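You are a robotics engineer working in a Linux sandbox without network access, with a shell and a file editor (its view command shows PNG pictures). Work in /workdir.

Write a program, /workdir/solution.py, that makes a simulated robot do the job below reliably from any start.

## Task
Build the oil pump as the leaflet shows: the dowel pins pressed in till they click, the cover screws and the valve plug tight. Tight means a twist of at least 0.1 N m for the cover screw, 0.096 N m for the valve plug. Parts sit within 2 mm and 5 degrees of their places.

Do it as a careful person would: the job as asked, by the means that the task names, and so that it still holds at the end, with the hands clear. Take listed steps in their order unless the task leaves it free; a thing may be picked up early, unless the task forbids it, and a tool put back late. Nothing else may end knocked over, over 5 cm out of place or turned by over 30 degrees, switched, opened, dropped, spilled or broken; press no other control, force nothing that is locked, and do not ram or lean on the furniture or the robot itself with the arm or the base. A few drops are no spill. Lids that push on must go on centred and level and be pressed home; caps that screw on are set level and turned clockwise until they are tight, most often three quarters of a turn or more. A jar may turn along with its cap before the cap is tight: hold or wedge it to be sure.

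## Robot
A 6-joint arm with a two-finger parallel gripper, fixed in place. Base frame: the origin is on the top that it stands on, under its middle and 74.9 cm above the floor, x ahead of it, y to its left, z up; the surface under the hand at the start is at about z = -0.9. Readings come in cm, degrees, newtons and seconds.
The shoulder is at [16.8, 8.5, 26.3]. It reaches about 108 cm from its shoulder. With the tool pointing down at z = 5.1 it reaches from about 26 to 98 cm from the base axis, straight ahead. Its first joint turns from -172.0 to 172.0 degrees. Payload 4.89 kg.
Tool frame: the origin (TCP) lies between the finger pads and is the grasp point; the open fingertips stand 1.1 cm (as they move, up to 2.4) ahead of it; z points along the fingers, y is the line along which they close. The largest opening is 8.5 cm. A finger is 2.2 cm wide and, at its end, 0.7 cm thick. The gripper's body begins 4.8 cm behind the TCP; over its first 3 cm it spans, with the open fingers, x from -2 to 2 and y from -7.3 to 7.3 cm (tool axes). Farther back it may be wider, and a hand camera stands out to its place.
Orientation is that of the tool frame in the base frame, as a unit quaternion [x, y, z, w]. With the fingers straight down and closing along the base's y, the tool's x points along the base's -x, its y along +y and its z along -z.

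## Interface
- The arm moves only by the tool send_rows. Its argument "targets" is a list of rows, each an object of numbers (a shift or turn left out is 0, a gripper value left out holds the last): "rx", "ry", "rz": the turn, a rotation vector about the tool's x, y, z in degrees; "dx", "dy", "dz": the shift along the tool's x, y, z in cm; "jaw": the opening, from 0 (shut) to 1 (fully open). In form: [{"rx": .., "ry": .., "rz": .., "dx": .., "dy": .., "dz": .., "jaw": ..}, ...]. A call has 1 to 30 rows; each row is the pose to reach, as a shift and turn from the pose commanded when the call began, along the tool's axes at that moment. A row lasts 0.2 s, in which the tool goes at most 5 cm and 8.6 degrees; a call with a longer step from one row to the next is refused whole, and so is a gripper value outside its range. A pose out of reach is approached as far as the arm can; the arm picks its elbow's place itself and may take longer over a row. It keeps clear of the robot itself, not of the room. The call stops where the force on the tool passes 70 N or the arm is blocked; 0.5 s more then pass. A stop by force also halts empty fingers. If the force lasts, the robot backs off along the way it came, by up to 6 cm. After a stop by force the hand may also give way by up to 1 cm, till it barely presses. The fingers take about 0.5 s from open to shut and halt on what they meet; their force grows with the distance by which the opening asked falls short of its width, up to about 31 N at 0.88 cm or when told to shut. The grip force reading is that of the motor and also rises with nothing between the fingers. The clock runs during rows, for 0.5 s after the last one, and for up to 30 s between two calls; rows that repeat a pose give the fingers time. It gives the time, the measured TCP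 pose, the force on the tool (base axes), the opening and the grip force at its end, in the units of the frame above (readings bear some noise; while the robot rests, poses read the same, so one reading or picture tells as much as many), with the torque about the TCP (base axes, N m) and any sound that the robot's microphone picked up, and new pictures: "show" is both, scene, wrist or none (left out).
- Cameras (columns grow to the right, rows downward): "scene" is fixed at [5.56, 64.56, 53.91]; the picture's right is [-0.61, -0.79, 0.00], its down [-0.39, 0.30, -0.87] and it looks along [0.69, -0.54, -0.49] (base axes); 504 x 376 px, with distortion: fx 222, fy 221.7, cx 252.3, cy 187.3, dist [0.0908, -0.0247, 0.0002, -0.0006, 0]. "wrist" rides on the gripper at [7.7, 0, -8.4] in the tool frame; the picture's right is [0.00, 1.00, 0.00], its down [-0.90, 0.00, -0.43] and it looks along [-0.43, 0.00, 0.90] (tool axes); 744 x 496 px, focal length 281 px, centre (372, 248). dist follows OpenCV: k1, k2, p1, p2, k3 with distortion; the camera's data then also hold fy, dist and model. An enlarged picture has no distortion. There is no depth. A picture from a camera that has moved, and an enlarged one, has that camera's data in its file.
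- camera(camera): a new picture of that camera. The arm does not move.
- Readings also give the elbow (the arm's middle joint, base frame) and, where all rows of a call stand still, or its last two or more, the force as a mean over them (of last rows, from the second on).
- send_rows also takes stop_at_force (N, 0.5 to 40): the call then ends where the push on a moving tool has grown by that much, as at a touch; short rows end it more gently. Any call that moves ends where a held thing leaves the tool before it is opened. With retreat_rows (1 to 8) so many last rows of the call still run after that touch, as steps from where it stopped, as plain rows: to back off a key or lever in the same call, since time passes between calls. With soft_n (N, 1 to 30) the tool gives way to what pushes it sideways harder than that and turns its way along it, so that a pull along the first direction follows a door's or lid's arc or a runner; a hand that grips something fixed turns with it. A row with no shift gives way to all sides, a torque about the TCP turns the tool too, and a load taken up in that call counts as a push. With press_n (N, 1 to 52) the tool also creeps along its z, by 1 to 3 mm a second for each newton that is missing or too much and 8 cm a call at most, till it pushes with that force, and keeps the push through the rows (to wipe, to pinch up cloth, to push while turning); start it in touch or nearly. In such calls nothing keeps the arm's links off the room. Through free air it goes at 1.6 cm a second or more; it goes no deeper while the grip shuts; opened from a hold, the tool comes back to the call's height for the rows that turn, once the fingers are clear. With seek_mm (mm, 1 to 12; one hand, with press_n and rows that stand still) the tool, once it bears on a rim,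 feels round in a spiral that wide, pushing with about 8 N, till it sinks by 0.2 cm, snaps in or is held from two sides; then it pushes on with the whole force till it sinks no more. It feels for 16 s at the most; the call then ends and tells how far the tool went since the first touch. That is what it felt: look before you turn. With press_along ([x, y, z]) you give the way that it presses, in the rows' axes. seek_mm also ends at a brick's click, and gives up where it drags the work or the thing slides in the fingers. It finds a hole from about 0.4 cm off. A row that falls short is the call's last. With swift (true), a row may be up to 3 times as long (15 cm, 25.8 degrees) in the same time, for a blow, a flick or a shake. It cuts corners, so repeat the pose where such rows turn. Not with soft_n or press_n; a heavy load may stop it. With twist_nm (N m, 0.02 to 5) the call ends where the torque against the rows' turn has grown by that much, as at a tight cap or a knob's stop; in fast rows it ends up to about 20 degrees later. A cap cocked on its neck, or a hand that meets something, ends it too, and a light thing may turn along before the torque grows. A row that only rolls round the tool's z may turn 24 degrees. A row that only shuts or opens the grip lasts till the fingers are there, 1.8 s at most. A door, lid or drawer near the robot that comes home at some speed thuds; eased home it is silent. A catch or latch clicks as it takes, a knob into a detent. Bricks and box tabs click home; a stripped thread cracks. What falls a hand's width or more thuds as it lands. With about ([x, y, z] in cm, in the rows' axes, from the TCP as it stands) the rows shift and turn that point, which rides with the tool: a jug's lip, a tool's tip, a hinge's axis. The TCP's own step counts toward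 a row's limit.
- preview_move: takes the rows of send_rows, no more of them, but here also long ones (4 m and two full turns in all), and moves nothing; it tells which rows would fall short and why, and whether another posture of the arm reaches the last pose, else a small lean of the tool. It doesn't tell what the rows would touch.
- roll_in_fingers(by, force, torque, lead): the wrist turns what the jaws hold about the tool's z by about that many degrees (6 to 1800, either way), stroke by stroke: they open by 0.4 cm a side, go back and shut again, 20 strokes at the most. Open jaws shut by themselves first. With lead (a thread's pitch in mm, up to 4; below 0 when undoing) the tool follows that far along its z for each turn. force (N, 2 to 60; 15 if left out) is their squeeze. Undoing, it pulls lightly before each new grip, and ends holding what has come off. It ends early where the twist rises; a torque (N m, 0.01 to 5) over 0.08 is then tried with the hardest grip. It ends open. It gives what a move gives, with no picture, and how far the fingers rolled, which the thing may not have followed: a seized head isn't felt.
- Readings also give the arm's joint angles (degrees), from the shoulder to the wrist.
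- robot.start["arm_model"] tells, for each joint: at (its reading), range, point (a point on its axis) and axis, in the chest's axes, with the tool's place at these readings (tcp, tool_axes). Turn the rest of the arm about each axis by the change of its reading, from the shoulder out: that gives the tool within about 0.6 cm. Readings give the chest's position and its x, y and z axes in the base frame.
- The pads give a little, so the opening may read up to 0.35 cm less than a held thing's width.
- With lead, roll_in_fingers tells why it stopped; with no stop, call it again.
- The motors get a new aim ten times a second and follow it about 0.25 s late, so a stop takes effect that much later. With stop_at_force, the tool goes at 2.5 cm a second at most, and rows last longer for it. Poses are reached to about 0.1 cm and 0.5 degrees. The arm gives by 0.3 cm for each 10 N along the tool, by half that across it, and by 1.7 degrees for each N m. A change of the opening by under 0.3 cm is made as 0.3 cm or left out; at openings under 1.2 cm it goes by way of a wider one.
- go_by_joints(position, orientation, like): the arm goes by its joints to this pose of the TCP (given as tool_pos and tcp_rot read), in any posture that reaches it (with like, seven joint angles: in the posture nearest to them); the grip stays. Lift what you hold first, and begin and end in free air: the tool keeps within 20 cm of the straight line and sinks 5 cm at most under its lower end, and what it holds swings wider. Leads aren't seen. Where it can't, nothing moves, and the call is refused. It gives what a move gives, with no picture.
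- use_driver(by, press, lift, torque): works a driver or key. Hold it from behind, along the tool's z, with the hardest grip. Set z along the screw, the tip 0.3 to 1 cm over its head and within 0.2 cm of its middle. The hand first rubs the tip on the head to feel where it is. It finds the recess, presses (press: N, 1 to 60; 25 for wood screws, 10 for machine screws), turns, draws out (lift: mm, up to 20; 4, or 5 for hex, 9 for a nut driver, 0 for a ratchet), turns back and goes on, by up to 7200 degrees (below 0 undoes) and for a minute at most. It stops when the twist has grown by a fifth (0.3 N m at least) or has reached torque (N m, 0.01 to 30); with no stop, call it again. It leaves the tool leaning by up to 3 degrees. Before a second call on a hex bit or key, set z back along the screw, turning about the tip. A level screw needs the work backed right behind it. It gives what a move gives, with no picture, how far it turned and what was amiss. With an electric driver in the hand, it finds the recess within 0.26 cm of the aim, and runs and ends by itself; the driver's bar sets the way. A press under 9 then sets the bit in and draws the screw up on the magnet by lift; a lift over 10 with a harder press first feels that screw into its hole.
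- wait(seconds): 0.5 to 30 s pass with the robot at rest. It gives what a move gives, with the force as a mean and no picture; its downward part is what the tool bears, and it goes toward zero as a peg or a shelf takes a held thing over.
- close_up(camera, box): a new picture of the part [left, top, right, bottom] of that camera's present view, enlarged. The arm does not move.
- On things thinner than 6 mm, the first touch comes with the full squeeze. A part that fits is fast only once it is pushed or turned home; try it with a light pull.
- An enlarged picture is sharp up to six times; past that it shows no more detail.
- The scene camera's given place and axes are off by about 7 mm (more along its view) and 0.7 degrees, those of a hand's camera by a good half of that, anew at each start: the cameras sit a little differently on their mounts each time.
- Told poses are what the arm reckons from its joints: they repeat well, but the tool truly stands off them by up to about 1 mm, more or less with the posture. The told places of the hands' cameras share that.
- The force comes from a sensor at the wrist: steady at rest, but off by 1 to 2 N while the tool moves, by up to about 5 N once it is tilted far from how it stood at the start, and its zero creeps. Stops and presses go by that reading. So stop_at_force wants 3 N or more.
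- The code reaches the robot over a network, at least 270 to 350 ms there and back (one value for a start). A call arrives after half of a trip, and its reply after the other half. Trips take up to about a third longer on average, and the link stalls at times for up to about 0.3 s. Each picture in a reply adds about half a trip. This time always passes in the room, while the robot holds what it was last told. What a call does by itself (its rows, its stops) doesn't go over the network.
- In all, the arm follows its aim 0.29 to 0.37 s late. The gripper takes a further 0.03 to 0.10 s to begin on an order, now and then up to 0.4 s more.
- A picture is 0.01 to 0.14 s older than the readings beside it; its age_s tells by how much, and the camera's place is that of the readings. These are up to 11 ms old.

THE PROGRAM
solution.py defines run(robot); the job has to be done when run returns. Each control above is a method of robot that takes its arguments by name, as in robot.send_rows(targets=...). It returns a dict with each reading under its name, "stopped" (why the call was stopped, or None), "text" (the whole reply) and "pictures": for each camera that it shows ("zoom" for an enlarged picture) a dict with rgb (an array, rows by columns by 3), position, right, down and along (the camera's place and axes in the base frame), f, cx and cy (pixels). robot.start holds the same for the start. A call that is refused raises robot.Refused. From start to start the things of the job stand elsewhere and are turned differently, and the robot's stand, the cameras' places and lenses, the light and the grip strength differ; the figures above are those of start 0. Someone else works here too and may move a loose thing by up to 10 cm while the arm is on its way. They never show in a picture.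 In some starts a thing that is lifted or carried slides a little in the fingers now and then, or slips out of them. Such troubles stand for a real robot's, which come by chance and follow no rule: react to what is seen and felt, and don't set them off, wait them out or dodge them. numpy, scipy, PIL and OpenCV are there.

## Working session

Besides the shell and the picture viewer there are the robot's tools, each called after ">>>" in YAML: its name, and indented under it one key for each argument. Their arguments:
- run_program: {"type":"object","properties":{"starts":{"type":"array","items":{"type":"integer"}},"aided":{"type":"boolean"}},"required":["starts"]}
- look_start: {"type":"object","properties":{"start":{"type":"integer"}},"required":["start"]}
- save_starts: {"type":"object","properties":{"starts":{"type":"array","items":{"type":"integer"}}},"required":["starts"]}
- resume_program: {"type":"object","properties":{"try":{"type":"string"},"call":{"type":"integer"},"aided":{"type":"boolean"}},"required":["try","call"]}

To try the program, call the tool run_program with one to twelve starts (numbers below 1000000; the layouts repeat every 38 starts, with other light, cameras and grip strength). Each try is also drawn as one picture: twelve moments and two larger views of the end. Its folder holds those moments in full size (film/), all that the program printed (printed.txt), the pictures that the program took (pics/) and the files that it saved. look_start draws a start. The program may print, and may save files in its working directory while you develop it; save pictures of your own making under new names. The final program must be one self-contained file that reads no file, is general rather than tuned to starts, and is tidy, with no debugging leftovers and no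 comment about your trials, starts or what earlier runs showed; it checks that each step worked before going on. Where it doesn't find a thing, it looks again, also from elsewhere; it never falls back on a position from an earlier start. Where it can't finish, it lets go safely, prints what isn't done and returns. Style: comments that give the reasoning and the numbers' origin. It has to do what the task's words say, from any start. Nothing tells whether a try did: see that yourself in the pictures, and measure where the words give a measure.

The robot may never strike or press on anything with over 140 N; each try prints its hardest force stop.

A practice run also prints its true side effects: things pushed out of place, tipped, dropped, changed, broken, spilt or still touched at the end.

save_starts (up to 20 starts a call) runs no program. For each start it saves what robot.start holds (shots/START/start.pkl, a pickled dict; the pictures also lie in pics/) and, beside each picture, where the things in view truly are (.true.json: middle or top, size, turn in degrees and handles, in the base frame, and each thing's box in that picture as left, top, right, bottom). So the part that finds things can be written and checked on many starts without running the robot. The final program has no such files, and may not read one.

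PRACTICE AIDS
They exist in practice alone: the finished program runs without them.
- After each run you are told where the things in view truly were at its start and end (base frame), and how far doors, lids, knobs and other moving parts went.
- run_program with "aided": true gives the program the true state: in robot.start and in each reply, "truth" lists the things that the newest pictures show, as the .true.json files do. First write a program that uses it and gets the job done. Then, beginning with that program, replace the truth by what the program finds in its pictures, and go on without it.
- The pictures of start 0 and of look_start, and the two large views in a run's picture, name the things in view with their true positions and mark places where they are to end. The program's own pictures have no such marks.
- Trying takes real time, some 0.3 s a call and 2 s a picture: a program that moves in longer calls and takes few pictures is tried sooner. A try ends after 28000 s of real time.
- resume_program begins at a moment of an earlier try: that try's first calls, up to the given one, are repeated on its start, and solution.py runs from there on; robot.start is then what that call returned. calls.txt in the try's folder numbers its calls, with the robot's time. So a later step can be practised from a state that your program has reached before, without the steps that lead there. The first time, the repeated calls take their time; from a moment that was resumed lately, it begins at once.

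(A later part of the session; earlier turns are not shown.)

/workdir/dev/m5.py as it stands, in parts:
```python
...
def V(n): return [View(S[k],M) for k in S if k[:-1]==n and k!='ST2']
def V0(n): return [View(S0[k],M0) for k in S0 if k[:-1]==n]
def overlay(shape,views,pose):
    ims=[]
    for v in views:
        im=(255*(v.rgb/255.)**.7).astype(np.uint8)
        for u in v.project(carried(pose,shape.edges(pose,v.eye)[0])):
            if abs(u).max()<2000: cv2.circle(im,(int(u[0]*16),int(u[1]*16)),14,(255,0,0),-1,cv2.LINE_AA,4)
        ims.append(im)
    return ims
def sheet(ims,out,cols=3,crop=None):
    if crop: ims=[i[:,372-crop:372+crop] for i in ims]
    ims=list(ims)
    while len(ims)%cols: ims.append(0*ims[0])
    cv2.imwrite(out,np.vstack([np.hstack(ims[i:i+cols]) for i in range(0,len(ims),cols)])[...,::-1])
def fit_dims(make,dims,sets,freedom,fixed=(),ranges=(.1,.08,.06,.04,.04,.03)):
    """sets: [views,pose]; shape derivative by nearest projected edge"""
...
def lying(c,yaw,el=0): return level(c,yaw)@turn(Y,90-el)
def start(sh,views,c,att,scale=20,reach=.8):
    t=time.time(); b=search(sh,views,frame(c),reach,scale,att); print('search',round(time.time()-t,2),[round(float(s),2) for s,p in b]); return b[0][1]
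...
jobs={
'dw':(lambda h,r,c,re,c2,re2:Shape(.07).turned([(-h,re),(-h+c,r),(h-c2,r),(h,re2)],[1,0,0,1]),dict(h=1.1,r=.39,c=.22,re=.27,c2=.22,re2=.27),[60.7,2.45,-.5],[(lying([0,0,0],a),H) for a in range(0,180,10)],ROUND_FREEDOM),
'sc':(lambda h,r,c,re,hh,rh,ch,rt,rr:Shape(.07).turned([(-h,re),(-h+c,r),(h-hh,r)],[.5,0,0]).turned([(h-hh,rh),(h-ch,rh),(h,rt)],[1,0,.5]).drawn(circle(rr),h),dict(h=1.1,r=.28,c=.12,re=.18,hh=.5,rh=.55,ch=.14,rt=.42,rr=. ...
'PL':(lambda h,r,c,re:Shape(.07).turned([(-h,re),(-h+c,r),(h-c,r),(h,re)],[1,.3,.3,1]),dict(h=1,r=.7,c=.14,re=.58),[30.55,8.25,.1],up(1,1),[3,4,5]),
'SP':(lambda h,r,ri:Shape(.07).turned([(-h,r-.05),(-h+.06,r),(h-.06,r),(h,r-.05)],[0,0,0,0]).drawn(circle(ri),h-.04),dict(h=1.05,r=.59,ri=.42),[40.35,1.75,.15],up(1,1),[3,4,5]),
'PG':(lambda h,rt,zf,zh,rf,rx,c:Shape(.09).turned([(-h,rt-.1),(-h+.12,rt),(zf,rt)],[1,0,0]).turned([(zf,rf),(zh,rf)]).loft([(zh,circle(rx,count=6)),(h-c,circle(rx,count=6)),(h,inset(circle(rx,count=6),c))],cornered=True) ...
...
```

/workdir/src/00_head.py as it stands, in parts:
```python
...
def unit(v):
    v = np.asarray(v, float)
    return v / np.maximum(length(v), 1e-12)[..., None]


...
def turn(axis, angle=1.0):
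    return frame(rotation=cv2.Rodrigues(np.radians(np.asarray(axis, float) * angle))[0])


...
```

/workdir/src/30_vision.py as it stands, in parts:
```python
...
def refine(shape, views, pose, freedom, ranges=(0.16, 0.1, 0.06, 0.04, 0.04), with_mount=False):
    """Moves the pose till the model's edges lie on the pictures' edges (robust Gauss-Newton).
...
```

```bash
cd /workdir && cat dev/m5.py && cat exp/base.py && cat dump.py mont.py showp.py
```

```text
import pickle,time,sys
for f in ('00_head','20_shapes','30_vision'): exec(open(f'/workdir/src/{f}.py').read())
np.set_printoptions(precision=3,suppress=True,linewidth=170)
from scipy.optimize import least_squares
S=pickle.load(open('/workdir/runs/008_start0/shots.pkl','rb'))
S0=pickle.load(open('/workdir/runs/005_start0/shots.pkl','rb'))
M=nudged(np.eye(4),np.array([-0.075,-0.08,0.453,0.368,-0.181,-0.107])); PUMP=level([57.81,-10.801,5.154],129.767)
M0=nudged(np.eye(4),np.array([0.399,-0.101,0.25,0.38,0.017,-0.128])); PUMP0=level([57.757,-10.657,5.169],129.969)
def V(n): return [View(S[k],M) for k in S if k[:-1]==n and k!='ST2']
def V0(n): return [View(S0[k],M0) for k in S0 if k[:-1]==n]
def overlay(shape,views,pose):
    ims=[]
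    for v in views:
        im=(255*(v.rgb/255.)**.7).astype(np.uint8)
        for u in v.project(carried(pose,shape.edges(pose,v.eye)[0])):
            if abs(u).max()<2000: cv2.circle(im,(int(u[0]*16),int(u[1]*16)),14,(255,0,0),-1,cv2.LINE_AA,4)
        ims.append(im)
    return ims
def sheet(ims,out,cols=3,crop=None):
    if crop: ims=[i[:,372-crop:372+crop] for i in ims]
    ims=list(ims)
    while len(ims)%cols: ims.append(0*ims[0])
    cv2.imwrite(out,np.vstack([np.hstack(ims[i:i+cols]) for i in range(0,len(ims),cols)])[...,::-1])
def fit_dims(make,dims,sets,freedom,fixed=(),ranges=(.1,.08,.06,.04,.04,.03)):
    """sets: [views,pose]; shape derivative by nearest projected edge"""
    names=[n for n in dims if n not in fixed]; dims=dict(dims)
    from scipy.spatial import cKDTree
    for within in ranges:
        sh=make(**dims); sh.edges(np.eye(4),UP*20)
        alts=[make(**{**dims,n:dims[n]+.005}) for n in names]
        J=[];r=[];w=[]
        for si,(views,pose) in enumerate(sets):
            for v in views:
                P,px,n,wt,cl=find_edges(v,sh,pose,within); s=v.scale_at(place_of(pose))
                f=lambda Q,T:((v.project(carried(T,Q))-px)*n).sum(1)/s
                r0=f(P,pose); j=np.zeros((len(P),len(names)+6*len(sets)))
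                for k,a in enumerate(alts):
                    Q,T,_=a.edges(pose,v.eye); d,i=cKDTree(Q).query(P); Qn=Q[i]+T[i]*((P-Q[i])*T[i]).sum(1)[:,None]
                    dd=(f(Qn,pose)-r0)/.005; j[:,k]=np.where(abs(dd)<2.5,dd,0)
                for k in freedom: j[:,len(names)+6*si+k]=(f(P,nudged(pose,np.eye(6)[k]*1e-3))-r0)/1e-3
                J.append(j);r.append(r0);w.append(wt*cl)
        J=np.vstack(J);r=np.concatenate(r);w=np.concatenate(w); st=np.zeros(J.shape[1])
        for tol in(1,.5,.35):
            ww=w/(1+((r+J@st)/(tol*within))**2)**2
            st=-np.linalg.solve(J.T@(J*ww[:,None])+np.diag([.3]*len(names)+[1e-4,1e-4,1e-4,1e-2,1e-2,1e-2]*len(sets)),J.T@(ww*r))
        for k,n in enumerate(names): dims[n]+=st[k]
        for si,s in enumerate(sets): s[1]=nudged(s[1],st[len(names)+6*si:][:6])
    sh=make(**dims)
    print({k:round(float(v),3) for k,v in dims.items()})
    for views,pose in sets: print('   ',place_of(pose),axis_of(pose),round(heading(pose[:3,0]),1),'agree',round(agreement(sh,views,pose),3))
    return sh,dims
def star5(r_root,d,r_lobe):
    a=np.radians(np.arange(0,360,3.)); rel=np.radians(wrap(np.degrees(a),72)); disc=r_lobe**2-(d*np.sin(rel))**2
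    r=np.where(disc>0,np.minimum(r_root,d*np.cos(rel)-np.sqrt(abs(disc))),r_root); return np.c_[r*np.cos(a),r*np.sin(a)]
def star4(R,e,rl):
    t=np.linspace(0,2*np.pi,100,endpoint=False); return inset(np.c_[R*np.cos(t)-e*np.cos(5*t),R*np.sin(t)-e*np.sin(5*t)],rl)
def star4f(a0,a1,a2,a3):
    t=np.linspace(0,2*np.pi,96,endpoint=False); r=a0-a1*np.cos(4*t)+a2*np.cos(8*t)-a3*np.cos(12*t); return np.c_[r*np.cos(t),r*np.sin(t)]
SCREWS=[polar(3.9,a) for a in(90,215,325)]; DOWELS=[polar(3.7,a) for a in(25,155)]
def flange(rs,rd,rc):
    P=np.vstack([circle(rs,c) for c in SCREWS]+[circle(rd,c) for c in DOWELS]+[circle(rc)]); return P[ConvexHull(P).vertices]
def lying(c,yaw,el=0): return level(c,yaw)@turn(Y,90-el)
def start(sh,views,c,att,scale=20,reach=.8):
    t=time.time(); b=search(sh,views,frame(c),reach,scale,att); print('search',round(time.time()-t,2),[round(float(s),2) for s,p in b]); return b[0][1]
H=np.arange(-.3,.31,.1)
up=lambda per,st: [(turn(UP,a),H) for a in np.arange(0,per,st)]
jobs={
'dw':(lambda h,r,c,re,c2,re2:Shape(.07).turned([(-h,re),(-h+c,r),(h-c2,r),(h,re2)],[1,0,0,1]),dict(h=1.1,r=.39,c=.22,re=.27,c2=.22,re2=.27),[60.7,2.45,-.5],[(lying([0,0,0],a),H) for a in range(0,180,10)],ROUND_FREEDOM),
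'sc':(lambda h,r,c,re,hh,rh,ch,rt,rr:Shape(.07).turned([(-h,re),(-h+c,r),(h-hh,r)],[.5,0,0]).turned([(h-hh,rh),(h-ch,rh),(h,rt)],[1,0,.5]).drawn(circle(rr),h),dict(h=1.1,r=.28,c=.12,re=.18,hh=.5,rh=.55,ch=.14,rt=.42,rr=.32),[55.8,28.5,-.5],[(lying([0,0,0],a,10),H) for a in range(0,360,10)],ROUND_FREEDOM),
'PL':(lambda h,r,c,re:Shape(.07).turned([(-h,re),(-h+c,r),(h-c,r),(h,re)],[1,.3,.3,1]),dict(h=1,r=.7,c=.14,re=.58),[30.55,8.25,.1],up(1,1),[3,4,5]),
'SP':(lambda h,r,ri:Shape(.07).turned([(-h,r-.05),(-h+.06,r),(h-.06,r),(h,r-.05)],[0,0,0,0]).drawn(circle(ri),h-.04),dict(h=1.05,r=.59,ri=.42),[40.35,1.75,.15],up(1,1),[3,4,5]),
'PG':(lambda h,rt,zf,zh,rf,rx,c:Shape(.09).turned([(-h,rt-.1),(-h+.12,rt),(zf,rt)],[1,0,0]).turned([(zf,rf),(zh,rf)]).loft([(zh,circle(rx,count=6)),(h-c,circle(rx,count=6)),(h,inset(circle(rx,count=6),c))],cornered=True),dict(h=1.05,rt=.73,zf=-.4,zh=-.15,rf=1.15,rx=1.1,c=.07),[53.35,16.55,.15],up(60,5),LEVEL_FREEDOM),
'IR':(lambda h,r,c,re,z0,z1,a0,a1,a2,a3,b:Shape(.1).turned([(-h,re),(-h+c,r),(z0,r)],[1,0,0]).turned([(z1,r),(h-c,r),(h,re)],[1,0,1]).loft([(z0,inset(star4f(a0,a1,a2,a3),b)),(z0+b,star4f(a0,a1,a2,a3)),(z1-b,star4f(a0,a1,a2,a3)),(z1,inset(star4f(a0,a1,a2,a3),b))]),dict(h=2.85,r=.6,c=.2,re=.46,z0=-1.15,z1=1.15,a0=1.24,a1=.28,a2=.07,a3=.01,b=.09),[46.15,-8.05,1.9],up(90,5),LEVEL_FREEDOM),
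'OR':(lambda h,r,c,rr,d,rl,b:Shape(.15).turned([(-h,r-c),(-h+c,r),(h-c,r),(h,r-c)]).loft([(h-b,star5(rr,d,rl)),(h,star5(rr+b,d,rl-b))],hollow=True),dict(h=1.15,r=2.5,c=.1,rr=1.93,d=2.2,rl=.9,b=.09),[73.55,-29,3.1],up(72,3),LEVEL_FREEDOM),
'CV':(lambda t,rs,rd,rc,c,hs,hd,ch,kx,kr,kh,kc:(lambda s:[s.hole(p,t,hs,ch) for p in SCREWS]+[s.hole(p,t,hd,ch) for p in DOWELS])(Shape(.15).loft([(0,flange(rs,rd,rc)),(t-c,flange(rs,rd,rc)),(t,inset(flange(rs,rd,rc),c))]).turned([(t,kr),(kh-kc,kr),(kh,kr-kc)],centre=(kx,0)))[0],dict(t=.7,rs=.95,rd=.95,rc=3.45,c=.08,hs=.35,hd=.45,ch=.1,kx=.29,kr=1.4,kh=2.9,kc=.2),[58,-32.5,-1],up(360,3),LEVEL_FREEDOM),
}
if __name__=='__main__':
  ims=[]
  for n in sys.argv[1:]:
    make,dims,c,att,fr=jobs[n]; sh=make(**dims); print('==',n)
    sets=[]
    for views in (V(n),V0(n)):
        sv=[v for v in views if unit(v.eye-c)[2]>.6]
        p=start(sh,sv,c,att,10 if n=='CV' else 20); p=refine(sh,views,p,fr,(.25,.16,.1,.06)); sets.append([views,p])
    sh,d=fit_dims(make,dims,sets,fr)
    ims+=(overlay(sh,*sets[0])+overlay(sh,*sets[1]))[:4]
  sheet(ims,'/workdir/pics/m.png',4,230)
import numpy as np, cv2, pickle, time, os, sys
from scipy.spatial.transform import Rotation as Rot, Slerp
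def unit(v):
    v=np.asarray(v,float); return v/np.linalg.norm(v)
def down(yaw, tilt=0):
    """tool pointing down, tool x along yaw direction"""
    c,s=np.cos(np.radians(yaw)),np.sin(np.radians(yaw))
    x=np.array([c,s,0]); z=np.array([0,0,-1.]); y=np.cross(z,x)
    return np.c_[x,y,z]@Rot.from_euler('y',tilt,degrees=True).as_matrix()
class Arm:
    def __init__(s,robot):
        s.r=robot; s.take(robot.start)
    def take(s,o):
        s.o=o; s.p=np.array(o['tool_pos'],float); s.R=Rot.from_quat(o['tcp_rot']).as_matrix(); return o
    def go(s,p,R=None,jaw=None,step=4.0,**kw):
        R=s.R if R is None else R
        while True:
            d=s.R.T@(np.array(p,float)-s.p); rv=np.degrees(Rot.from_matrix(s.R.T@R).as_rotvec())
            n=max(1,int(np.ceil(max(np.linalg.norm(d)/step,np.linalg.norm(rv)/8))))
            rows=[]
            for i in range(1,min(n,30)+1):
                t=i/n; row=dict(zip(('dx','dy','dz','rx','ry','rz'),map(float,np.r_[d*t,rv*t])))
                if jaw is not None: row['jaw']=jaw
                rows.append(row)
            o=s.take(s.r.send_rows(targets=rows,**kw))
            if n<=30 or o['stopped']: return o
    def jaw(s,j,n=1):
        return s.take(s.r.send_rows(targets=[{'jaw':j}]*n))
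CAMP=np.array([7.7,0,-8.4]); CAMA=unit([-0.43,0,0.9028])
def look_pose(target,R,dist):
    return np.array(target)-R@CAMA*dist-R@CAMP
def proj(pic,P):
    d=np.asarray(P,float)-pic['position']
    z=d@pic['along']
    return np.stack([pic['cx']+pic['f']*(d@pic['right'])/z,pic['cy']+pic['f']*(d@pic['down'])/z],-1)
SHOTS={}
def zoom(robot,a,P,width_cm,name=None):
    C=a.p+a.R@CAMP; d=np.asarray(P,float)-C
    al=a.R@CAMA; ri=a.R[:,1]; dn=np.cross(al,ri)
    z=d@al; u=372+281.2*(d@ri)/z; v=248+281.2*(d@dn)/z
    w=max(124,281.2*width_cm/z); h=w*2/3
    l=min(max(0,u-w/2),744-w); t=min(max(0,v-h/2),496-h)
    o=robot.close_up(camera='wrist',box=[int(l),int(t),int(l+w),int(t+h)])
    pic=o['pictures']['zoom']; pic['tool_p']=a.p.copy(); pic['tool_R']=a.R.copy()
    if name: SHOTS[name]=pic
    return pic
def save():
    pickle.dump(SHOTS,open('shots.pkl','wb'))
import pickle,json,numpy as np
for i in range(38):
    s=pickle.load(open(f'shots/{i}/start.pkl','rb'))
    seen={}
    for c in ('scene','wrist'):
        for t in json.load(open(f'shots/{i}/pics/000_{c}.true.json'))['things']:
            seen[(t['name'],tuple(t['centre']))]=t
    sh={'outer rotor':'OR','inner rotor':'IR','pump cover':'CV','relief plunger':'PL','relief spring':'SP','dowel pin':'dw','cover screw':'sc','valve plug':'PG','leaflet':'LF','stubby screwdriver':'DR','screwdriver stand':'ST','screw block':'SB','rotor block':'RB'}
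    print(i,[round(x) for x in s['tool_pos']],'cam',[round(x) for x in s['pictures']['scene']['position']],' '.join(f"{sh.get(t['name'],t['name'])}({t['centre'][0]:.0f},{t['centre'][1]:.0f},{t['centre'][2]:.1f}"+(f",t{t['tilt']}" if t['tilt'] else '')+(f",y{t['yaw']:.0f}" if t['name'] in('leaflet','screw block','rotor block') else '')+")" for t in seen.values()))
import sys
from PIL import Image, ImageDraw
def mont(files,out,cols=2,rot=0,scale=1.0,label=True):
    ims=[Image.open(f).convert('RGB').rotate(rot) for f in files]
    w,h=int(max(i.width for i in ims)*scale),int(max(i.height for i in ims)*scale)
    W=Image.new('RGB',(w*cols,h*((len(ims)+cols-1)//cols)))
    for k,i in enumerate(ims):
        i=i.resize((int(i.width*scale),int(i.height*scale)),Image.LANCZOS)
        if label: ImageDraw.Draw(i).text((3,3),'/'.join(files[k].split('/')[-3:]).replace('pics/',''),fill=(255,255,0))
        W.paste(i,((k%cols)*w,(k//cols)*h))
    W.save(out)
if __name__=='__main__':
    mont(sys.argv[5:],sys.argv[1],int(sys.argv[2]),int(sys.argv[3]),float(sys.argv[4]))
import sys,pickle
from PIL import Image,ImageDraw
S=pickle.load(open(sys.argv[1],'rb')); out=sys.argv[2]; cols=int(sys.argv[3]); sc=float(sys.argv[4]); names=sys.argv[5:] or list(S)
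w,h=int(744*sc),int(496*sc)
W=Image.new('RGB',(w*cols,h*((len(names)+cols-1)//cols)))
for k,n in enumerate(names):
    i=Image.fromarray(S[n]['rgb']).resize((w,h),Image.LANCZOS); ImageDraw.Draw(i).text((3,3),n,fill=(255,255,0)); W.paste(i,((k%cols)*w,(k//cols)*h))
W.save(out)
```

```bash
cd /workdir && python3 dump.py && cat shots/0/pics/000_scene.true.json | python3 -c "
import json,sys
d=json.load(sys.stdin)
for t in d['things']: print(t)
print([k for k in d])"
```

```text
0 [39, -21, 34] cam [6, 65, 54] OR(74,-29,3.2) IR(46,-8,2.0) CV(58,-32,0.6) PL(30,8,0.1) SP(40,2,0.2) dw(61,2,-0.5,t90) sc(56,28,-0.5,t80) sc(31,22,-0.5,t80) sc(28,20,-0.5,t80) PG(53,17,0.2) LF(33,-36,12.4,y143) DR(34,-4,4.7,t83) ST(34,-3,1.2)
1 [51, 27, 27] cam [22, -49, 54] OR(81,-28,3.3) IR(51,-22,2.1) CV(67,-39,0.7) PL(33,-4,0.2) SP(44,-18,0.3) dw(33,1,-0.4,t90) dw(48,25,-0.4,t90) sc(59,4,-0.4,t80) PG(63,19,0.3) SB(45,8,0.1,y132) DR(40,-9,4.8,t83) ST(40,-9,1.3)
2 [51, -38, 26] cam [40, 49, 70] OR(32,-25,3.4) IR(58,4,2.2) CV(40,-8,0.8) PL(63,-28,0.4) SP(63,-23,0.4) dw(69,-26,-0.2,t90) dw(90,-22,-0.2,t90) sc(78,-1,-0.2,t80) sc(57,-23,-0.2,t80) PG(95,-9,0.4) RB(36,-24,0.8,y13)
3 [43, -42, 34] cam [22, 50, 70] OR(39,-10,3.1) IR(47,-8,1.9) CV(58,-12,0.5) PL(44,-36,0.0) SP(84,-46,0.1) dw(82,-42,-0.6,t90) sc(65,-55,-0.6,t80) sc(62,-65,-0.6,t80) sc(54,-39,-0.6,t80) PG(66,-51,0.1) SB(70,-44,-0.1,y-48) RB(42,-13,0.5,y-46)
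4 [46, 17, 33] cam [307, -31, 130] OR(75,-23,3.4) CV(66,-42,0.8) PL(58,0,1.1) SP(35,6,0.4) dw(67,11,-0.3,t90) sc(52,-14,-0.3,t80) sc(49,-16,-0.3,t80) sc(62,2,0.1,t106) PG(27,24,0.4) SB(46,13,0.2,y131) DR(42,-8,4.9,t83) ST(42,-8,1.4)
5 [44, -43, 26] cam [40, 64, 70] OR(82,-28,3.2) IR(60,-6,1.1,t90) CV(55,-28,0.5) PL(62,1,-0.2,t90) SP(40,-0,0.1) dw(71,0,-0.5,t90) sc(54,-14,-0.5,t80) PG(52,25,0.1) LF(36,-33,12.4,y131) DR(45,-9,4.7,t83) ST(45,-9,1.2)
6 [59, -1, 28] cam [23, -65, 70] OR(40,-6,3.4) IR(48,-25,2.2) CV(52,7,0.7) PL(83,-51,0.3) dw(62,-19,0.5,t90) sc(74,-13,-0.3,t80) sc(70,-13,-0.3,t80) sc(50,-35,-0.3,t80) PG(64,-52,0.3) LF(81,9,12.6,y-50) RB(42,-9,0.7,y-58) DR(77,-24,4.9,t83) ST(76,-24,1.4)
7 [33, -32, 34] cam [40, 49, 54] OR(86,-23,3.6) IR(81,-36,2.4) CV(63,-35,1.0) PL(57,-9,1.4) SP(57,-25,0.6) dw(73,17,0.0,t90) dw(58,-21,0.0,t90) sc(35,22,0.0,t80) PG(54,-13,0.6) LF(35,-34,12.8,y131) DR(44,-9,5.2,t83) ST(44,-9,1.7)
8 [46, -17, 35] cam [-177, 1526, 157] OR(79,-30,3.7) IR(57,7,2.5) CV(54,-27,1.1) PL(60,-8,1.4) SP(67,-5,0.7) dw(52,-18,0.0,t90) dw(66,-0,0.0,t90) sc(52,-3,0.0,t80) sc(71,-9,0.0,t80) sc(68,9,0.0,t80) PG(60,18,0.7) DR(43,-14,5.3,t83) ST(43,-14,1.7) LF(28,-36,12.9,y127) SB(43,5,0.5,y136)
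9 [50, -20, 30] cam [328, -409, 159] IR(46,-48,2.0) CV(25,-80,0.6) PL(32,-50,0.9) dw(47,-54,-0.5,t90) sc(35,-7,-0.5,t80) sc(49,-32,-0.5,t80) PG(54,-27,0.2) SB(38,-29,0.0,y87)
10 [40, -30, 27] cam [207, -9, 142] OR(87,-10,3.5) IR(80,-22,2.3) CV(60,-15,0.9) PL(58,1,1.3) SP(54,-8,0.5) dw(60,21,-0.1,t90) sc(69,15,-0.1,t80) PG(57,26,0.5) LF(48,-35,12.7,y139) DR(39,5,5.1,t83) ST(40,5,1.6)
11 [40, -35, 33] cam [40, -65, 55] OR(61,-71,3.2) IR(42,-43,2.0) CV(46,-70,0.6) PL(44,-8,0.1) SP(66,-45,0.2) dw(62,-24,-0.5,t90) dw(41,-36,-0.5,t90) sc(31,-47,-0.5,t80) sc(69,-39,-0.5,t80) PG(37,-25,0.2) DR(32,-38,4.7,t83) ST(33,-38,1.2) LF(15,-42,12.4,y96) SB(48,-24,0.0,y95)
12 [49, -10, 32] cam [22, 64, 71] OR(42,-78,3.9) IR(50,-57,2.7) CV(17,-65,1.3) PL(52,-46,0.8) SP(47,-16,0.9) sc(52,-33,0.2,t80) sc(58,-55,0.2,t80) PG(44,-54,1.7) SB(42,-32,0.7,y84) DR(30,-34,5.4,t83) ST(30,-34,1.9)
13 [38, -33, 35] cam [40, -65, 55] OR(73,-21,3.3) IR(60,-33,2.1) CV(75,-38,0.7) PL(44,-24,1.1) SP(35,-20,-0.1,t90) dw(51,-11,-0.3,t90) sc(40,-3,-0.3,t80) sc(46,-33,-0.3,t80) sc(36,-25,0.1,t109) PG(22,-33,0.3) DR(34,-40,4.9,t83) ST(34,-40,1.4) LF(37,-58,12.5,y174) SB(23,-19,0.1,y176)
14 [35, -39, 37] cam [352, -282, 153] OR(46,-76,3.8) IR(58,-62,0.9,t90) CV(27,-69,1.2) PL(44,-13,0.7) SP(65,-26,0.8) dw(60,-51,0.1,t90) dw(55,-52,0.1,t90) sc(59,-38,0.1,t80) sc(27,-38,0.1,t80) sc(38,-21,0.1,t80) PG(36,-15,0.8) DR(27,-45,5.4,t83) ST(27,-45,1.8) SB(46,-30,0.6,y90) LF(9,-61,13.0,y85)
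15 [41, 30, 31] cam [456, 27, 136] OR(87,-24,3.9) IR(80,-37,2.7) CV(68,5,1.3) PL(46,-2,0.8) SP(63,-4,1.7) dw(35,15,0.2,t90) dw(36,2,0.2,t90) sc(54,-22,0.2,t80) sc(47,26,0.2,t80) sc(62,-23,0.2,t80) PG(48,-16,0.9) SB(48,9,0.7,y132)
16 [31, -39, 34] cam [40, 49, 71] OR(31,-17,4.0) IR(48,-26,3.6) CV(36,-5,1.3) PL(72,-35,0.9) SP(55,-22,0.9) dw(30,-32,0.3,t90) dw(49,-20,0.3,t90) sc(52,-52,0.3,t80) sc(74,-44,0.3,t80) sc(78,-55,0.3,t80) PG(78,-35,0.9) RB(34,-20,1.3,y-41)
17 [57, 11, 26] cam [40, -65, 71] OR(81,-28,3.2) IR(67,-20,2.0) CV(67,-33,0.6) PL(53,-22,0.1) SP(69,-0,0.2) dw(52,-27,-0.5,t90) dw(54,-13,0.3,t90) sc(41,24,-0.5,t80) sc(61,15,-0.5,t80) sc(71,-9,-0.5,t80) PG(32,16,0.2) SB(47,8,0.0,y128) DR(39,-4,4.8,t83) ST(39,-4,1.2)
18 [42, 18, 32] cam [415, 117, 156] IR(47,-8,2.8) CV(76,-25,1.4) PL(50,-4,0.9) SP(66,12,1.0) dw(36,9,0.3,t90) dw(47,8,0.3,t90) sc(52,30,0.3,t80) sc(58,20,0.3,t80) sc(32,19,0.3,t80) PG(28,21,1.0) DR(43,1,5.5,t83) SB(46,18,0.8,y139) ST(43,1,2.0)
19 [60, 3, 37] cam [-333, -106, 148] OR(43,-6,3.8) CV(57,-23,1.1) PL(78,-55,0.7) SP(72,-49,0.7) dw(46,-41,0.1,t90) sc(63,-33,0.1,t81) RB(44,-10,1.1,y-78) LF(80,-19,12.9,y-45)
20 [43, -4, 35] cam [5, -50, 70] OR(84,-24,4.0) IR(67,-38,2.8) CV(64,-26,1.4) PL(63,-3,0.6,t90) SP(60,6,1.0) dw(74,-9,0.3,t90) dw(58,13,0.3,t90) sc(63,16,0.3,t80) sc(34,17,0.3,t80) sc(52,-31,0.3,t80) PG(60,-0,1.0,t93) DR(42,-15,5.5,t83) ST(42,-14,2.0) SB(43,6,0.8,y138)
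21 [56, -8, 30] cam [22, 50, 70] OR(77,-25,3.4) IR(47,-12,2.2) CV(63,-30,0.8) PL(60,17,0.3) SP(57,22,0.4) dw(55,-18,-0.3,t90) dw(61,8,-0.3,t90) sc(78,-16,-0.3,t80) PG(73,-4,0.4) DR(40,-8,4.9,t83) ST(40,-8,1.4) SB(43,9,0.2,y136) RB(74,-23,0.8,y139) LF(37,-37,12.6,y155)
22 [30, -55, 36] cam [40, -65, 54] OR(50,-64,3.6) IR(57,-38,2.4) CV(30,-44,0.9) PL(37,-38,0.5) SP(49,-2,0.5) dw(44,-36,0.7,t90) dw(64,-37,-0.1,t90) sc(36,-10,-0.1,t80) sc(29,-35,-0.1,t80) sc(32,2,-0.1,t80) PG(58,-30,0.5) LF(10,-36,12.8,y78) RB(51,-60,0.9,y88) DR(32,-27,5.1,t83) ST(32,-27,1.6)
23 [42, -23, 28] cam [5, 50, 71] OR(81,-26,4.0) IR(89,-21,2.8) CV(60,-26,1.4) PL(60,-6,1.8) SP(64,13,1.0) dw(61,15,0.4,t90) sc(39,1,0.4,t80) sc(55,20,0.4,t80) sc(36,21,0.4,t80) DR(49,-15,5.6,t83) LF(41,-38,13.2,y137) ST(50,-15,2.1) SB(50,10,0.8,y130)
24 [58, -21, 31] cam [594, 226, 136] OR(70,-18,3.9) IR(66,2,2.7) CV(59,-29,1.3) PL(56,10,0.8) dw(72,8,0.2,t90) dw(50,14,0.2,t90) sc(52,23,0.2,t80) sc(41,3,0.2,t80) sc(60,16,0.2,t80) RB(69,-14,1.3,y117) ST(39,-11,1.9) LF(28,-30,13.1,y128)
25 [52, 24, 27] cam [-59, -156, 126] OR(32,-14,3.3) IR(45,-16,2.1) CV(42,3,0.7) PL(52,9,0.3) dw(73,10,-0.3,t90) dw(91,11,-0.3,t90) sc(78,-18,-0.3,t80) sc(62,-20,-0.3,t80) sc(59,-15,-0.3,t81) LF(44,29,12.5,y11) DR(65,12,4.9,t83) ST(65,12,1.4)
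26 [38, -25, 36] cam [22, -50, 69] OR(33,-82,3.1) IR(37,-45,1.6,t51) CV(20,-69,0.5) PL(54,-51,0.0) SP(53,-59,0.1) dw(29,-56,-0.6,t90) dw(49,-56,-0.6,t90) sc(49,-61,-0.6,t80) sc(25,-31,-0.6,t80) sc(20,-59,-0.6,t80) PG(57,-37,0.1) DR(24,-40,4.6,t83) SB(42,-34,-0.1,y84) ST(24,-40,1.1)
27 [14, -58, 29] cam [22, -50, 70] OR(38,-77,3.6) IR(23,-77,2.4) CV(23,-64,1.0) PL(37,-48,1.4) SP(50,-26,0.6) dw(26,-45,0.0,t90) sc(39,-41,0.4,t107) sc(50,-55,0.0,t80) sc(31,-24,0.0,t80) PG(27,-49,0.6) LF(1,-47,12.8,y101) DR(28,-35,5.2,t83) ST(28,-35,1.7) RB(40,-73,1.0,y68)
28 [38, -31, 26] cam [22, 49, 55] OR(32,-11,3.4) IR(38,-24,2.2) CV(43,1,0.8) PL(73,-32,0.4) SP(45,-32,0.4) dw(55,-2,-0.2,t90) dw(48,-15,0.6,t90) sc(32,-34,-0.2,t80) sc(42,-30,-0.2,t80) PG(80,-20,0.4) RB(35,-13,0.8,y-36) DR(64,-16,5.0,t83) ST(64,-16,1.5) SB(67,-39,0.2,y-38)
29 [33, -42, 27] cam [5, -65, 71] OR(64,-74,3.6) IR(55,-53,1.9,t45) CV(42,-66,1.0) PL(38,-53,0.6) SP(37,-14,0.6) dw(33,-58,0.0,t90) dw(58,-42,0.0,t90) sc(29,-25,0.0,t80) sc(62,-45,0.0,t81) sc(38,-34,0.0,t80) DR(34,-44,5.2,t83) ST(34,-44,1.7) LF(16,-53,12.8,y102) SB(48,-25,0.4,y95)
30 [37, 24, 29] cam [296, 23, 142] IR(51,-6,2.2) CV(61,-25,0.7) PL(64,8,0.3) dw(55,29,-0.3,t90) dw(48,28,-0.3,t90) sc(58,15,-0.3,t80) sc(64,21,-0.3,t80) PG(54,-10,0.3) SB(48,14,0.1,y131) DR(40,-5,4.9,t83) ST(40,-4,1.4)
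31 [57, -5, 26] cam [230, -21, 157] OR(82,-7,3.2) IR(54,-5,2.0) CV(64,-12,0.6) PL(48,-11,0.2) SP(62,25,0.2) dw(67,12,-0.4,t90) dw(56,-9,-0.4,t90) sc(47,7,-0.4,t80) sc(54,26,-0.4,t80) PG(66,17,0.2) DR(37,3,4.8,t83) LF(42,-27,12.4,y142) ST(37,3,1.3) RB(80,-4,0.6,y124) SB(44,19,0.0,y140)
32 [19, -55, 31] cam [40, -50, 70] OR(73,-23,3.7) IR(59,-49,2.5) CV(51,-38,1.1) PL(42,-46,0.7) SP(14,-30,0.7) dw(40,-42,0.1,t90) sc(40,-18,0.1,t80) sc(48,-13,0.1,t80) sc(9,-25,0.1,t80) PG(40,-37,0.7) DR(28,-39,5.3,t83) ST(28,-39,1.8) LF(49,-66,12.9,y165) SB(24,-23,0.5,y174)
33 [13, 62, 29] cam [232, 179, 144] OR(82,50,3.4) CV(80,26,0.7) PL(45,60,0.3) SP(30,27,0.3) dw(46,44,0.5,t90) sc(26,57,-0.3,t81) sc(64,56,-0.3,t80) sc(46,56,-0.3,t80) PG(15,54,0.3) SB(32,44,0.1,y177)
34 [35, 29, 35] cam [40, 50, 71] OR(66,57,3.5) IR(50,70,0.6,t90) CV(50,25,0.9) PL(19,53,0.4) dw(47,34,-0.2,t90) dw(35,39,0.6,t90) sc(15,56,-0.2,t80) PG(23,51,0.5) DR(36,24,5.0,t83) ST(36,24,1.5) LF(48,4,12.7,y-172) SB(21,42,0.3,y-174)
35 [44, -35, 27] cam [22, 49, 54] OR(86,-3,3.8) IR(52,2,3.4) CV(71,-16,1.1) PL(43,34,0.7) SP(31,27,0.7) dw(69,0,0.9,t90) dw(58,-17,0.1,t90) sc(51,-12,0.1,t80) PG(42,42,0.7) LF(49,-32,13.0,y144) DR(40,-3,5.3,t83) ST(40,-3,1.8)
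36 [54, 12, 33] cam [22, -50, 71] OR(82,-10,3.5) IR(87,0,2.3) CV(72,-25,0.9) PL(36,-2,0.4) SP(69,11,0.5) dw(52,-14,-0.2,t90) dw(60,-21,-0.2,t90) sc(68,5,-0.2,t80) sc(55,24,-0.2,t80) PG(64,1,1.3) SB(49,10,0.3,y134) DR(43,-10,5.0,t83) ST(44,-10,1.5)
37 [23, -39, 29] cam [1054, 1294, 158] OR(45,-78,3.6) IR(55,-55,0.8,t90) CV(27,-61,1.0) SP(31,-26,0.6) dw(44,-46,0.8,t90) sc(56,-23,0.0,t81) sc(39,-49,0.4,t53) sc(67,-26,0.0,t80) PG(36,-24,0.6) DR(30,-36,5.2,t83) ST(31,-36,1.7) LF(7,-63,12.8,y80) SB(46,-28,0.4,y91)
{'name': 'outer rotor', 'centre': [73.5, -28.9, 3.2], 'size': [5.0, 4.9, 2.3], 'yaw': 143.0, 'tilt': 0, 'foot_top_z': [2.0, 4.3], 'box': [305, 163, 315, 171]}
{'name': 'inner rotor', 'centre': [46.1, -8.0, 2.0], 'size': [2.4, 2.4, 5.7], 'yaw': -86.0, 'tilt': 0, 'foot_top_z': [-0.9, 4.8], 'box': [325, 197, 334, 211]}
{'name': 'pump cover', 'centre': [58.0, -32.4, 0.6], 'size': [8.4, 8.2, 2.9], 'yaw': 138.0, 'tilt': 0, 'foot_top_z': [-0.9, 2.0], 'box': [328, 176, 346, 187]}
{'name': 'relief plunger', 'centre': [30.5, 8.3, 0.1], 'size': [1.4, 1.4, 2.0], 'yaw': -161.0, 'tilt': 0, 'foot_top_z': [-0.9, 1.1], 'box': [337, 243, 341, 250]}
{'name': 'relief spring', 'centre': [40.3, 1.8, 0.2], 'size': [1.2, 1.2, 2.1], 'yaw': 131.0, 'tilt': 0, 'foot_top_z': [-0.9, 1.2], 'box': [324, 221, 328, 227]}
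{'name': 'dowel pin', 'centre': [60.7, 2.5, -0.5], 'size': [0.8, 0.8, 2.2], 'yaw': -45.0, 'tilt': 90, 'foot_top_z': [-0.9, -0.1]}
{'name': 'cover screw', 'centre': [55.8, 28.5, -0.5], 'size': [1.1, 1.1, 2.2], 'yaw': 174.0, 'tilt': 80, 'foot_top_z': [-1.3, 0.3]}
{'name': 'cover screw', 'centre': [31.1, 21.6, -0.5], 'size': [1.1, 1.1, 2.2], 'yaw': -179.0, 'tilt': 80, 'foot_top_z': [-1.3, 0.3]}
{'name': 'cover screw', 'centre': [28.3, 19.6, -0.5], 'size': [1.1, 1.1, 2.2], 'yaw': 87.0, 'tilt': 80, 'foot_top_z': [-1.3, 0.3]}
{'name': 'valve plug', 'centre': [53.3, 16.6, 0.2], 'size': [2.3, 2.3, 2.1], 'yaw': -84.0, 'tilt': 0, 'foot_top_z': [-0.9, 1.2], 'box': [271, 217, 277, 224]}
{'name': 'leaflet', 'centre': [32.8, -36.0, 12.4], 'size': [42.0, 19.3, 26.5], 'yaw': 143.0, 'tilt': 0, 'foot_top_z': [-0.9, 25.6], 'box': [352, 127, 485, 236]}
{'name': 'stubby screwdriver', 'centre': [33.5, -3.5, 4.7], 'size': [9.5, 3.6, 3.3], 'yaw': -123.0, 'tilt': 83, 'foot_top_z': [-0.2, 9.7], 'handles': [[33.7, -3.2, 7.3]], 'box': [348, 205, 361, 222]}
{'name': 'screwdriver stand', 'centre': [33.7, -3.2, 1.2], 'size': [9.0, 9.0, 4.2], 'yaw': 142.0, 'tilt': 0, 'foot_top_z': [-0.9, 3.3], 'box': [333, 214, 370, 238]}
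['time_s', 'things']
```

View /workdir/start0/pics/000_wrist.png

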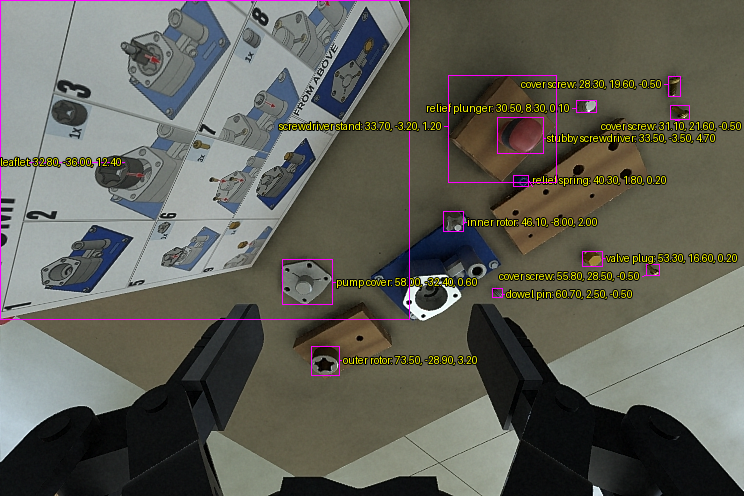

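```bash
cd /workdir && ls runs/005_start0/pics && python3 mont.py pics/m1.png 4 180 0.6 runs/005_start0/pics/00[4-9]_zoom.png runs/005_start0/pics/01[0-6]_zoom.png
```

```text
000_scene.json
000_scene.png
000_wrist.json
000_wrist.png
002_wrist.json
002_wrist.png
004_zoom.json
004_zoom.png
005_zoom.json
005_zoom.png
006_zoom.json
006_zoom.png
007_zoom.json
007_zoom.png
008_zoom.json
008_zoom.png
009_zoom.json
009_zoom.png
010_zoom.json
010_zoom.png
011_zoom.json
011_zoom.png
012_zoom.json
012_zoom.png
013_zoom.json
013_zoom.png
015_zoom.json
015_zoom.png
016_zoom.json
016_zoom.png
018_wrist.json
018_wrist.png
020_zoom.json
020_zoom.png
021_wrist.json
021_wrist.png
022_zoom.json
022_zoom.png
023_wrist.json
023_wrist.png
025_zoom.json
025_zoom.png
026_wrist.json
026_wrist.png
028_zoom.json
028_zoom.png
029_wrist.json
029_wrist.png
030_zoom.json
030_zoom.png
033_zoom.json
033_zoom.png
035_zoom.json
035_zoom.png
038_zoom.json
038_zoom.png
040_zoom.json
040_zoom.png
043_zoom.json
043_zoom.png
045_zoom.json
045_zoom.png
048_zoom.json
048_zoom.png
050_zoom.json
050_zoom.png
053_zoom.json
053_zoom.png
055_zoom.json
055_zoom.png
058_zoom.json
058_zoom.png
060_zoom.json
060_zoom.png
063_zoom.json
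063_zoom.png
065_zoom.json
065_zoom.png
068_zoom.json
068_zoom.png
070_zoom.json
070_zoom.png
073_zoom.json
073_zoom.png
075_zoom.json
075_zoom.png
078_zoom.json
078_zoom.png
080_zoom.json
080_zoom.png
```

View /workdir/pics/m1.png

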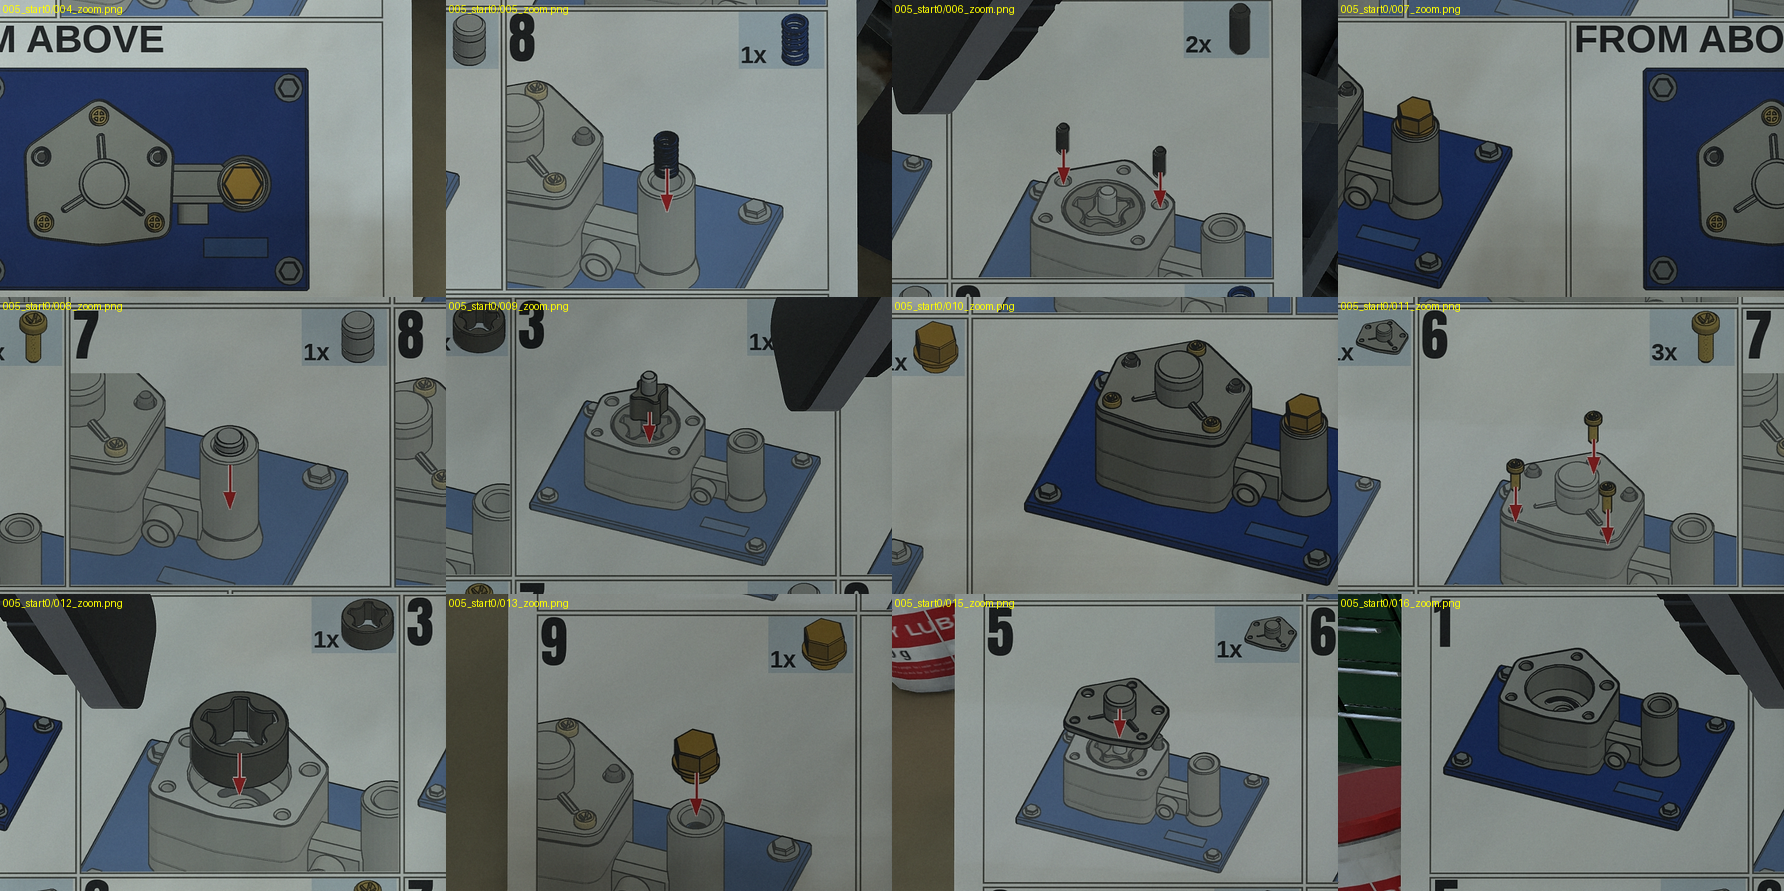

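```bash
cd /workdir && cat > dev/m6.py <<'EOF'
exec(open('/workdir/dev/m5.py').read().split("if __name__")[0])
T=-0.87
H=np.array([0.])
up=lambda per,st: [(turn(UP,a),H) for a in np.arange(0,per,st)]
new={'dw':(dict(h=1.1,r=.39,c=.22,re=.27,c2=.22,re2=.27),T+.39,[(lying([0,0,0],a),H) for a in range(0,180,10)]),
'sc':(dict(h=1.1,r=.29,c=.12,re=.2,hh=.45,rh=.55,ch=.14,rt=.42,rr=.32),T+.41,[(lying([0,0,0],a,10),H) for a in range(0,360,10)]),
'PL':(dict(h=1,r=.72,c=.14,re=.58),T+1,up(1,1)),
'SP':(dict(h=1.05,r=.6,ri=.42),T+1.05,up(1,1)),
'PG':(dict(h=1.05,rt=.75,zf=-.4,zh=-.18,rf=1.18,rx=1.13,c=.07),T+1.05,up(60,5)),
'IR':(dict(h=2.85,r=.61,c=.2,re=.46,z0=-1.15,z1=1.15,a0=1.236,a1=.29,a2=.05,a3=.0,b=.09),T+2.85,up(90,5)),
'OR':(dict(h=1.15,r=2.5,c=.1,rr=1.93,d=2.2,rl=.9,b=.09),3.17,up(72,3)),
'CV':(jobs['CV'][1],T,up(360,3))}
ims=[]
for n in sys.argv[1:]:
    make,_,c,_,fr=jobs[n]; dims,z,att=new[n]; c=[c[0],c[1],z]; sh=make(**dims); print('==',n)
    sets=[]
    for views in (V(n),V0(n)):
        if not views: continue
        sv=[v for v in views if unit(v.eye-c)[2]>.6]
        p=start(sh,sv,c,att,10 if n=='CV' else 20); p=refine(sh,views,p,fr,(.12,.08,.06)); sets.append([views,p])
    sh,d=fit_dims(make,dims,sets,fr,ranges=(.08,.06,.04,.04,.03,.03))
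    ims+=(overlay(sh,*sets[0])+overlay(sh,*sets[-1]))[:4]
sheet(ims,'/workdir/pics/m.png',4,230)
EOF
python3 dev/m6.py OR IR CV PG
```

```text
== OR
search 0.07 [0.57, 0.55, 0.28, 0.28]
search 0.08 [0.57, 0.55, 0.3, 0.29]
{'h': 1.126, 'r': 2.575, 'c': 0.107, 'rr': 1.97, 'd': 2.261, 'rl': 0.928, 'b': 0.08}
    [ 73.497 -28.903   3.212] [0. 0. 1.] 70.4 agree 0.661
    [ 73.489 -28.918   3.283] [0. 0. 1.] 71.3 agree 0.807
== IR
search 0.04 [0.6, 0.49, 0.21, 0.2, 0.18, 0.17]
search 0.06 [0.54, 0.46, 0.25, 0.19, 0.17]
{'h': 2.869, 'r': 0.616, 'c': 0.232, 're': 0.46, 'z0': -1.183, 'z1': 1.226, 'a0': 1.232, 'a1': 0.296, 'a2': 0.055, 'a3': -0.005, 'b': 0.105}
    [46.039 -8.     2.061] [0. 0. 1.] 2.9 agree 0.792
    [46.016 -7.984  2.028] [0. 0. 1.] 3.2 agree 0.756
== CV
search 0.13 [0.67, 0.42, 0.38, 0.36, 0.32, 0.3]
search 0.26 [0.66, 0.39, 0.38, 0.35, 0.32, 0.3]
{'t': 0.642, 'rs': 0.972, 'rd': 0.976, 'rc': 3.59, 'c': 0.082, 'hs': 0.359, 'hd': 0.462, 'ch': 0.087, 'kx': 0.274, 'kr': 1.432, 'kh': 2.904, 'kc': 0.206}
    [ 58.393 -31.903  -0.881] [0. 0. 1.] 137.0 agree 0.74
    [ 58.364 -31.907  -0.91 ] [0. 0. 1.] 137.4 agree 0.786
== PG
search 0.04 [0.62, 0.43, 0.41]
search 0.04 [0.61, 0.41, 0.39]
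{'h': 1.01, 'rt': 0.759, 'zf': -0.337, 'zh': -0.116, 'rf': 1.189, 'rx': 1.139, 'c': 0.064}
    [53.274 16.631  0.205] [0. 0. 1.] 35.2 agree 0.794
    [53.281 16.624  0.243] [0. 0. 1.] 35.8 agree 0.821
```

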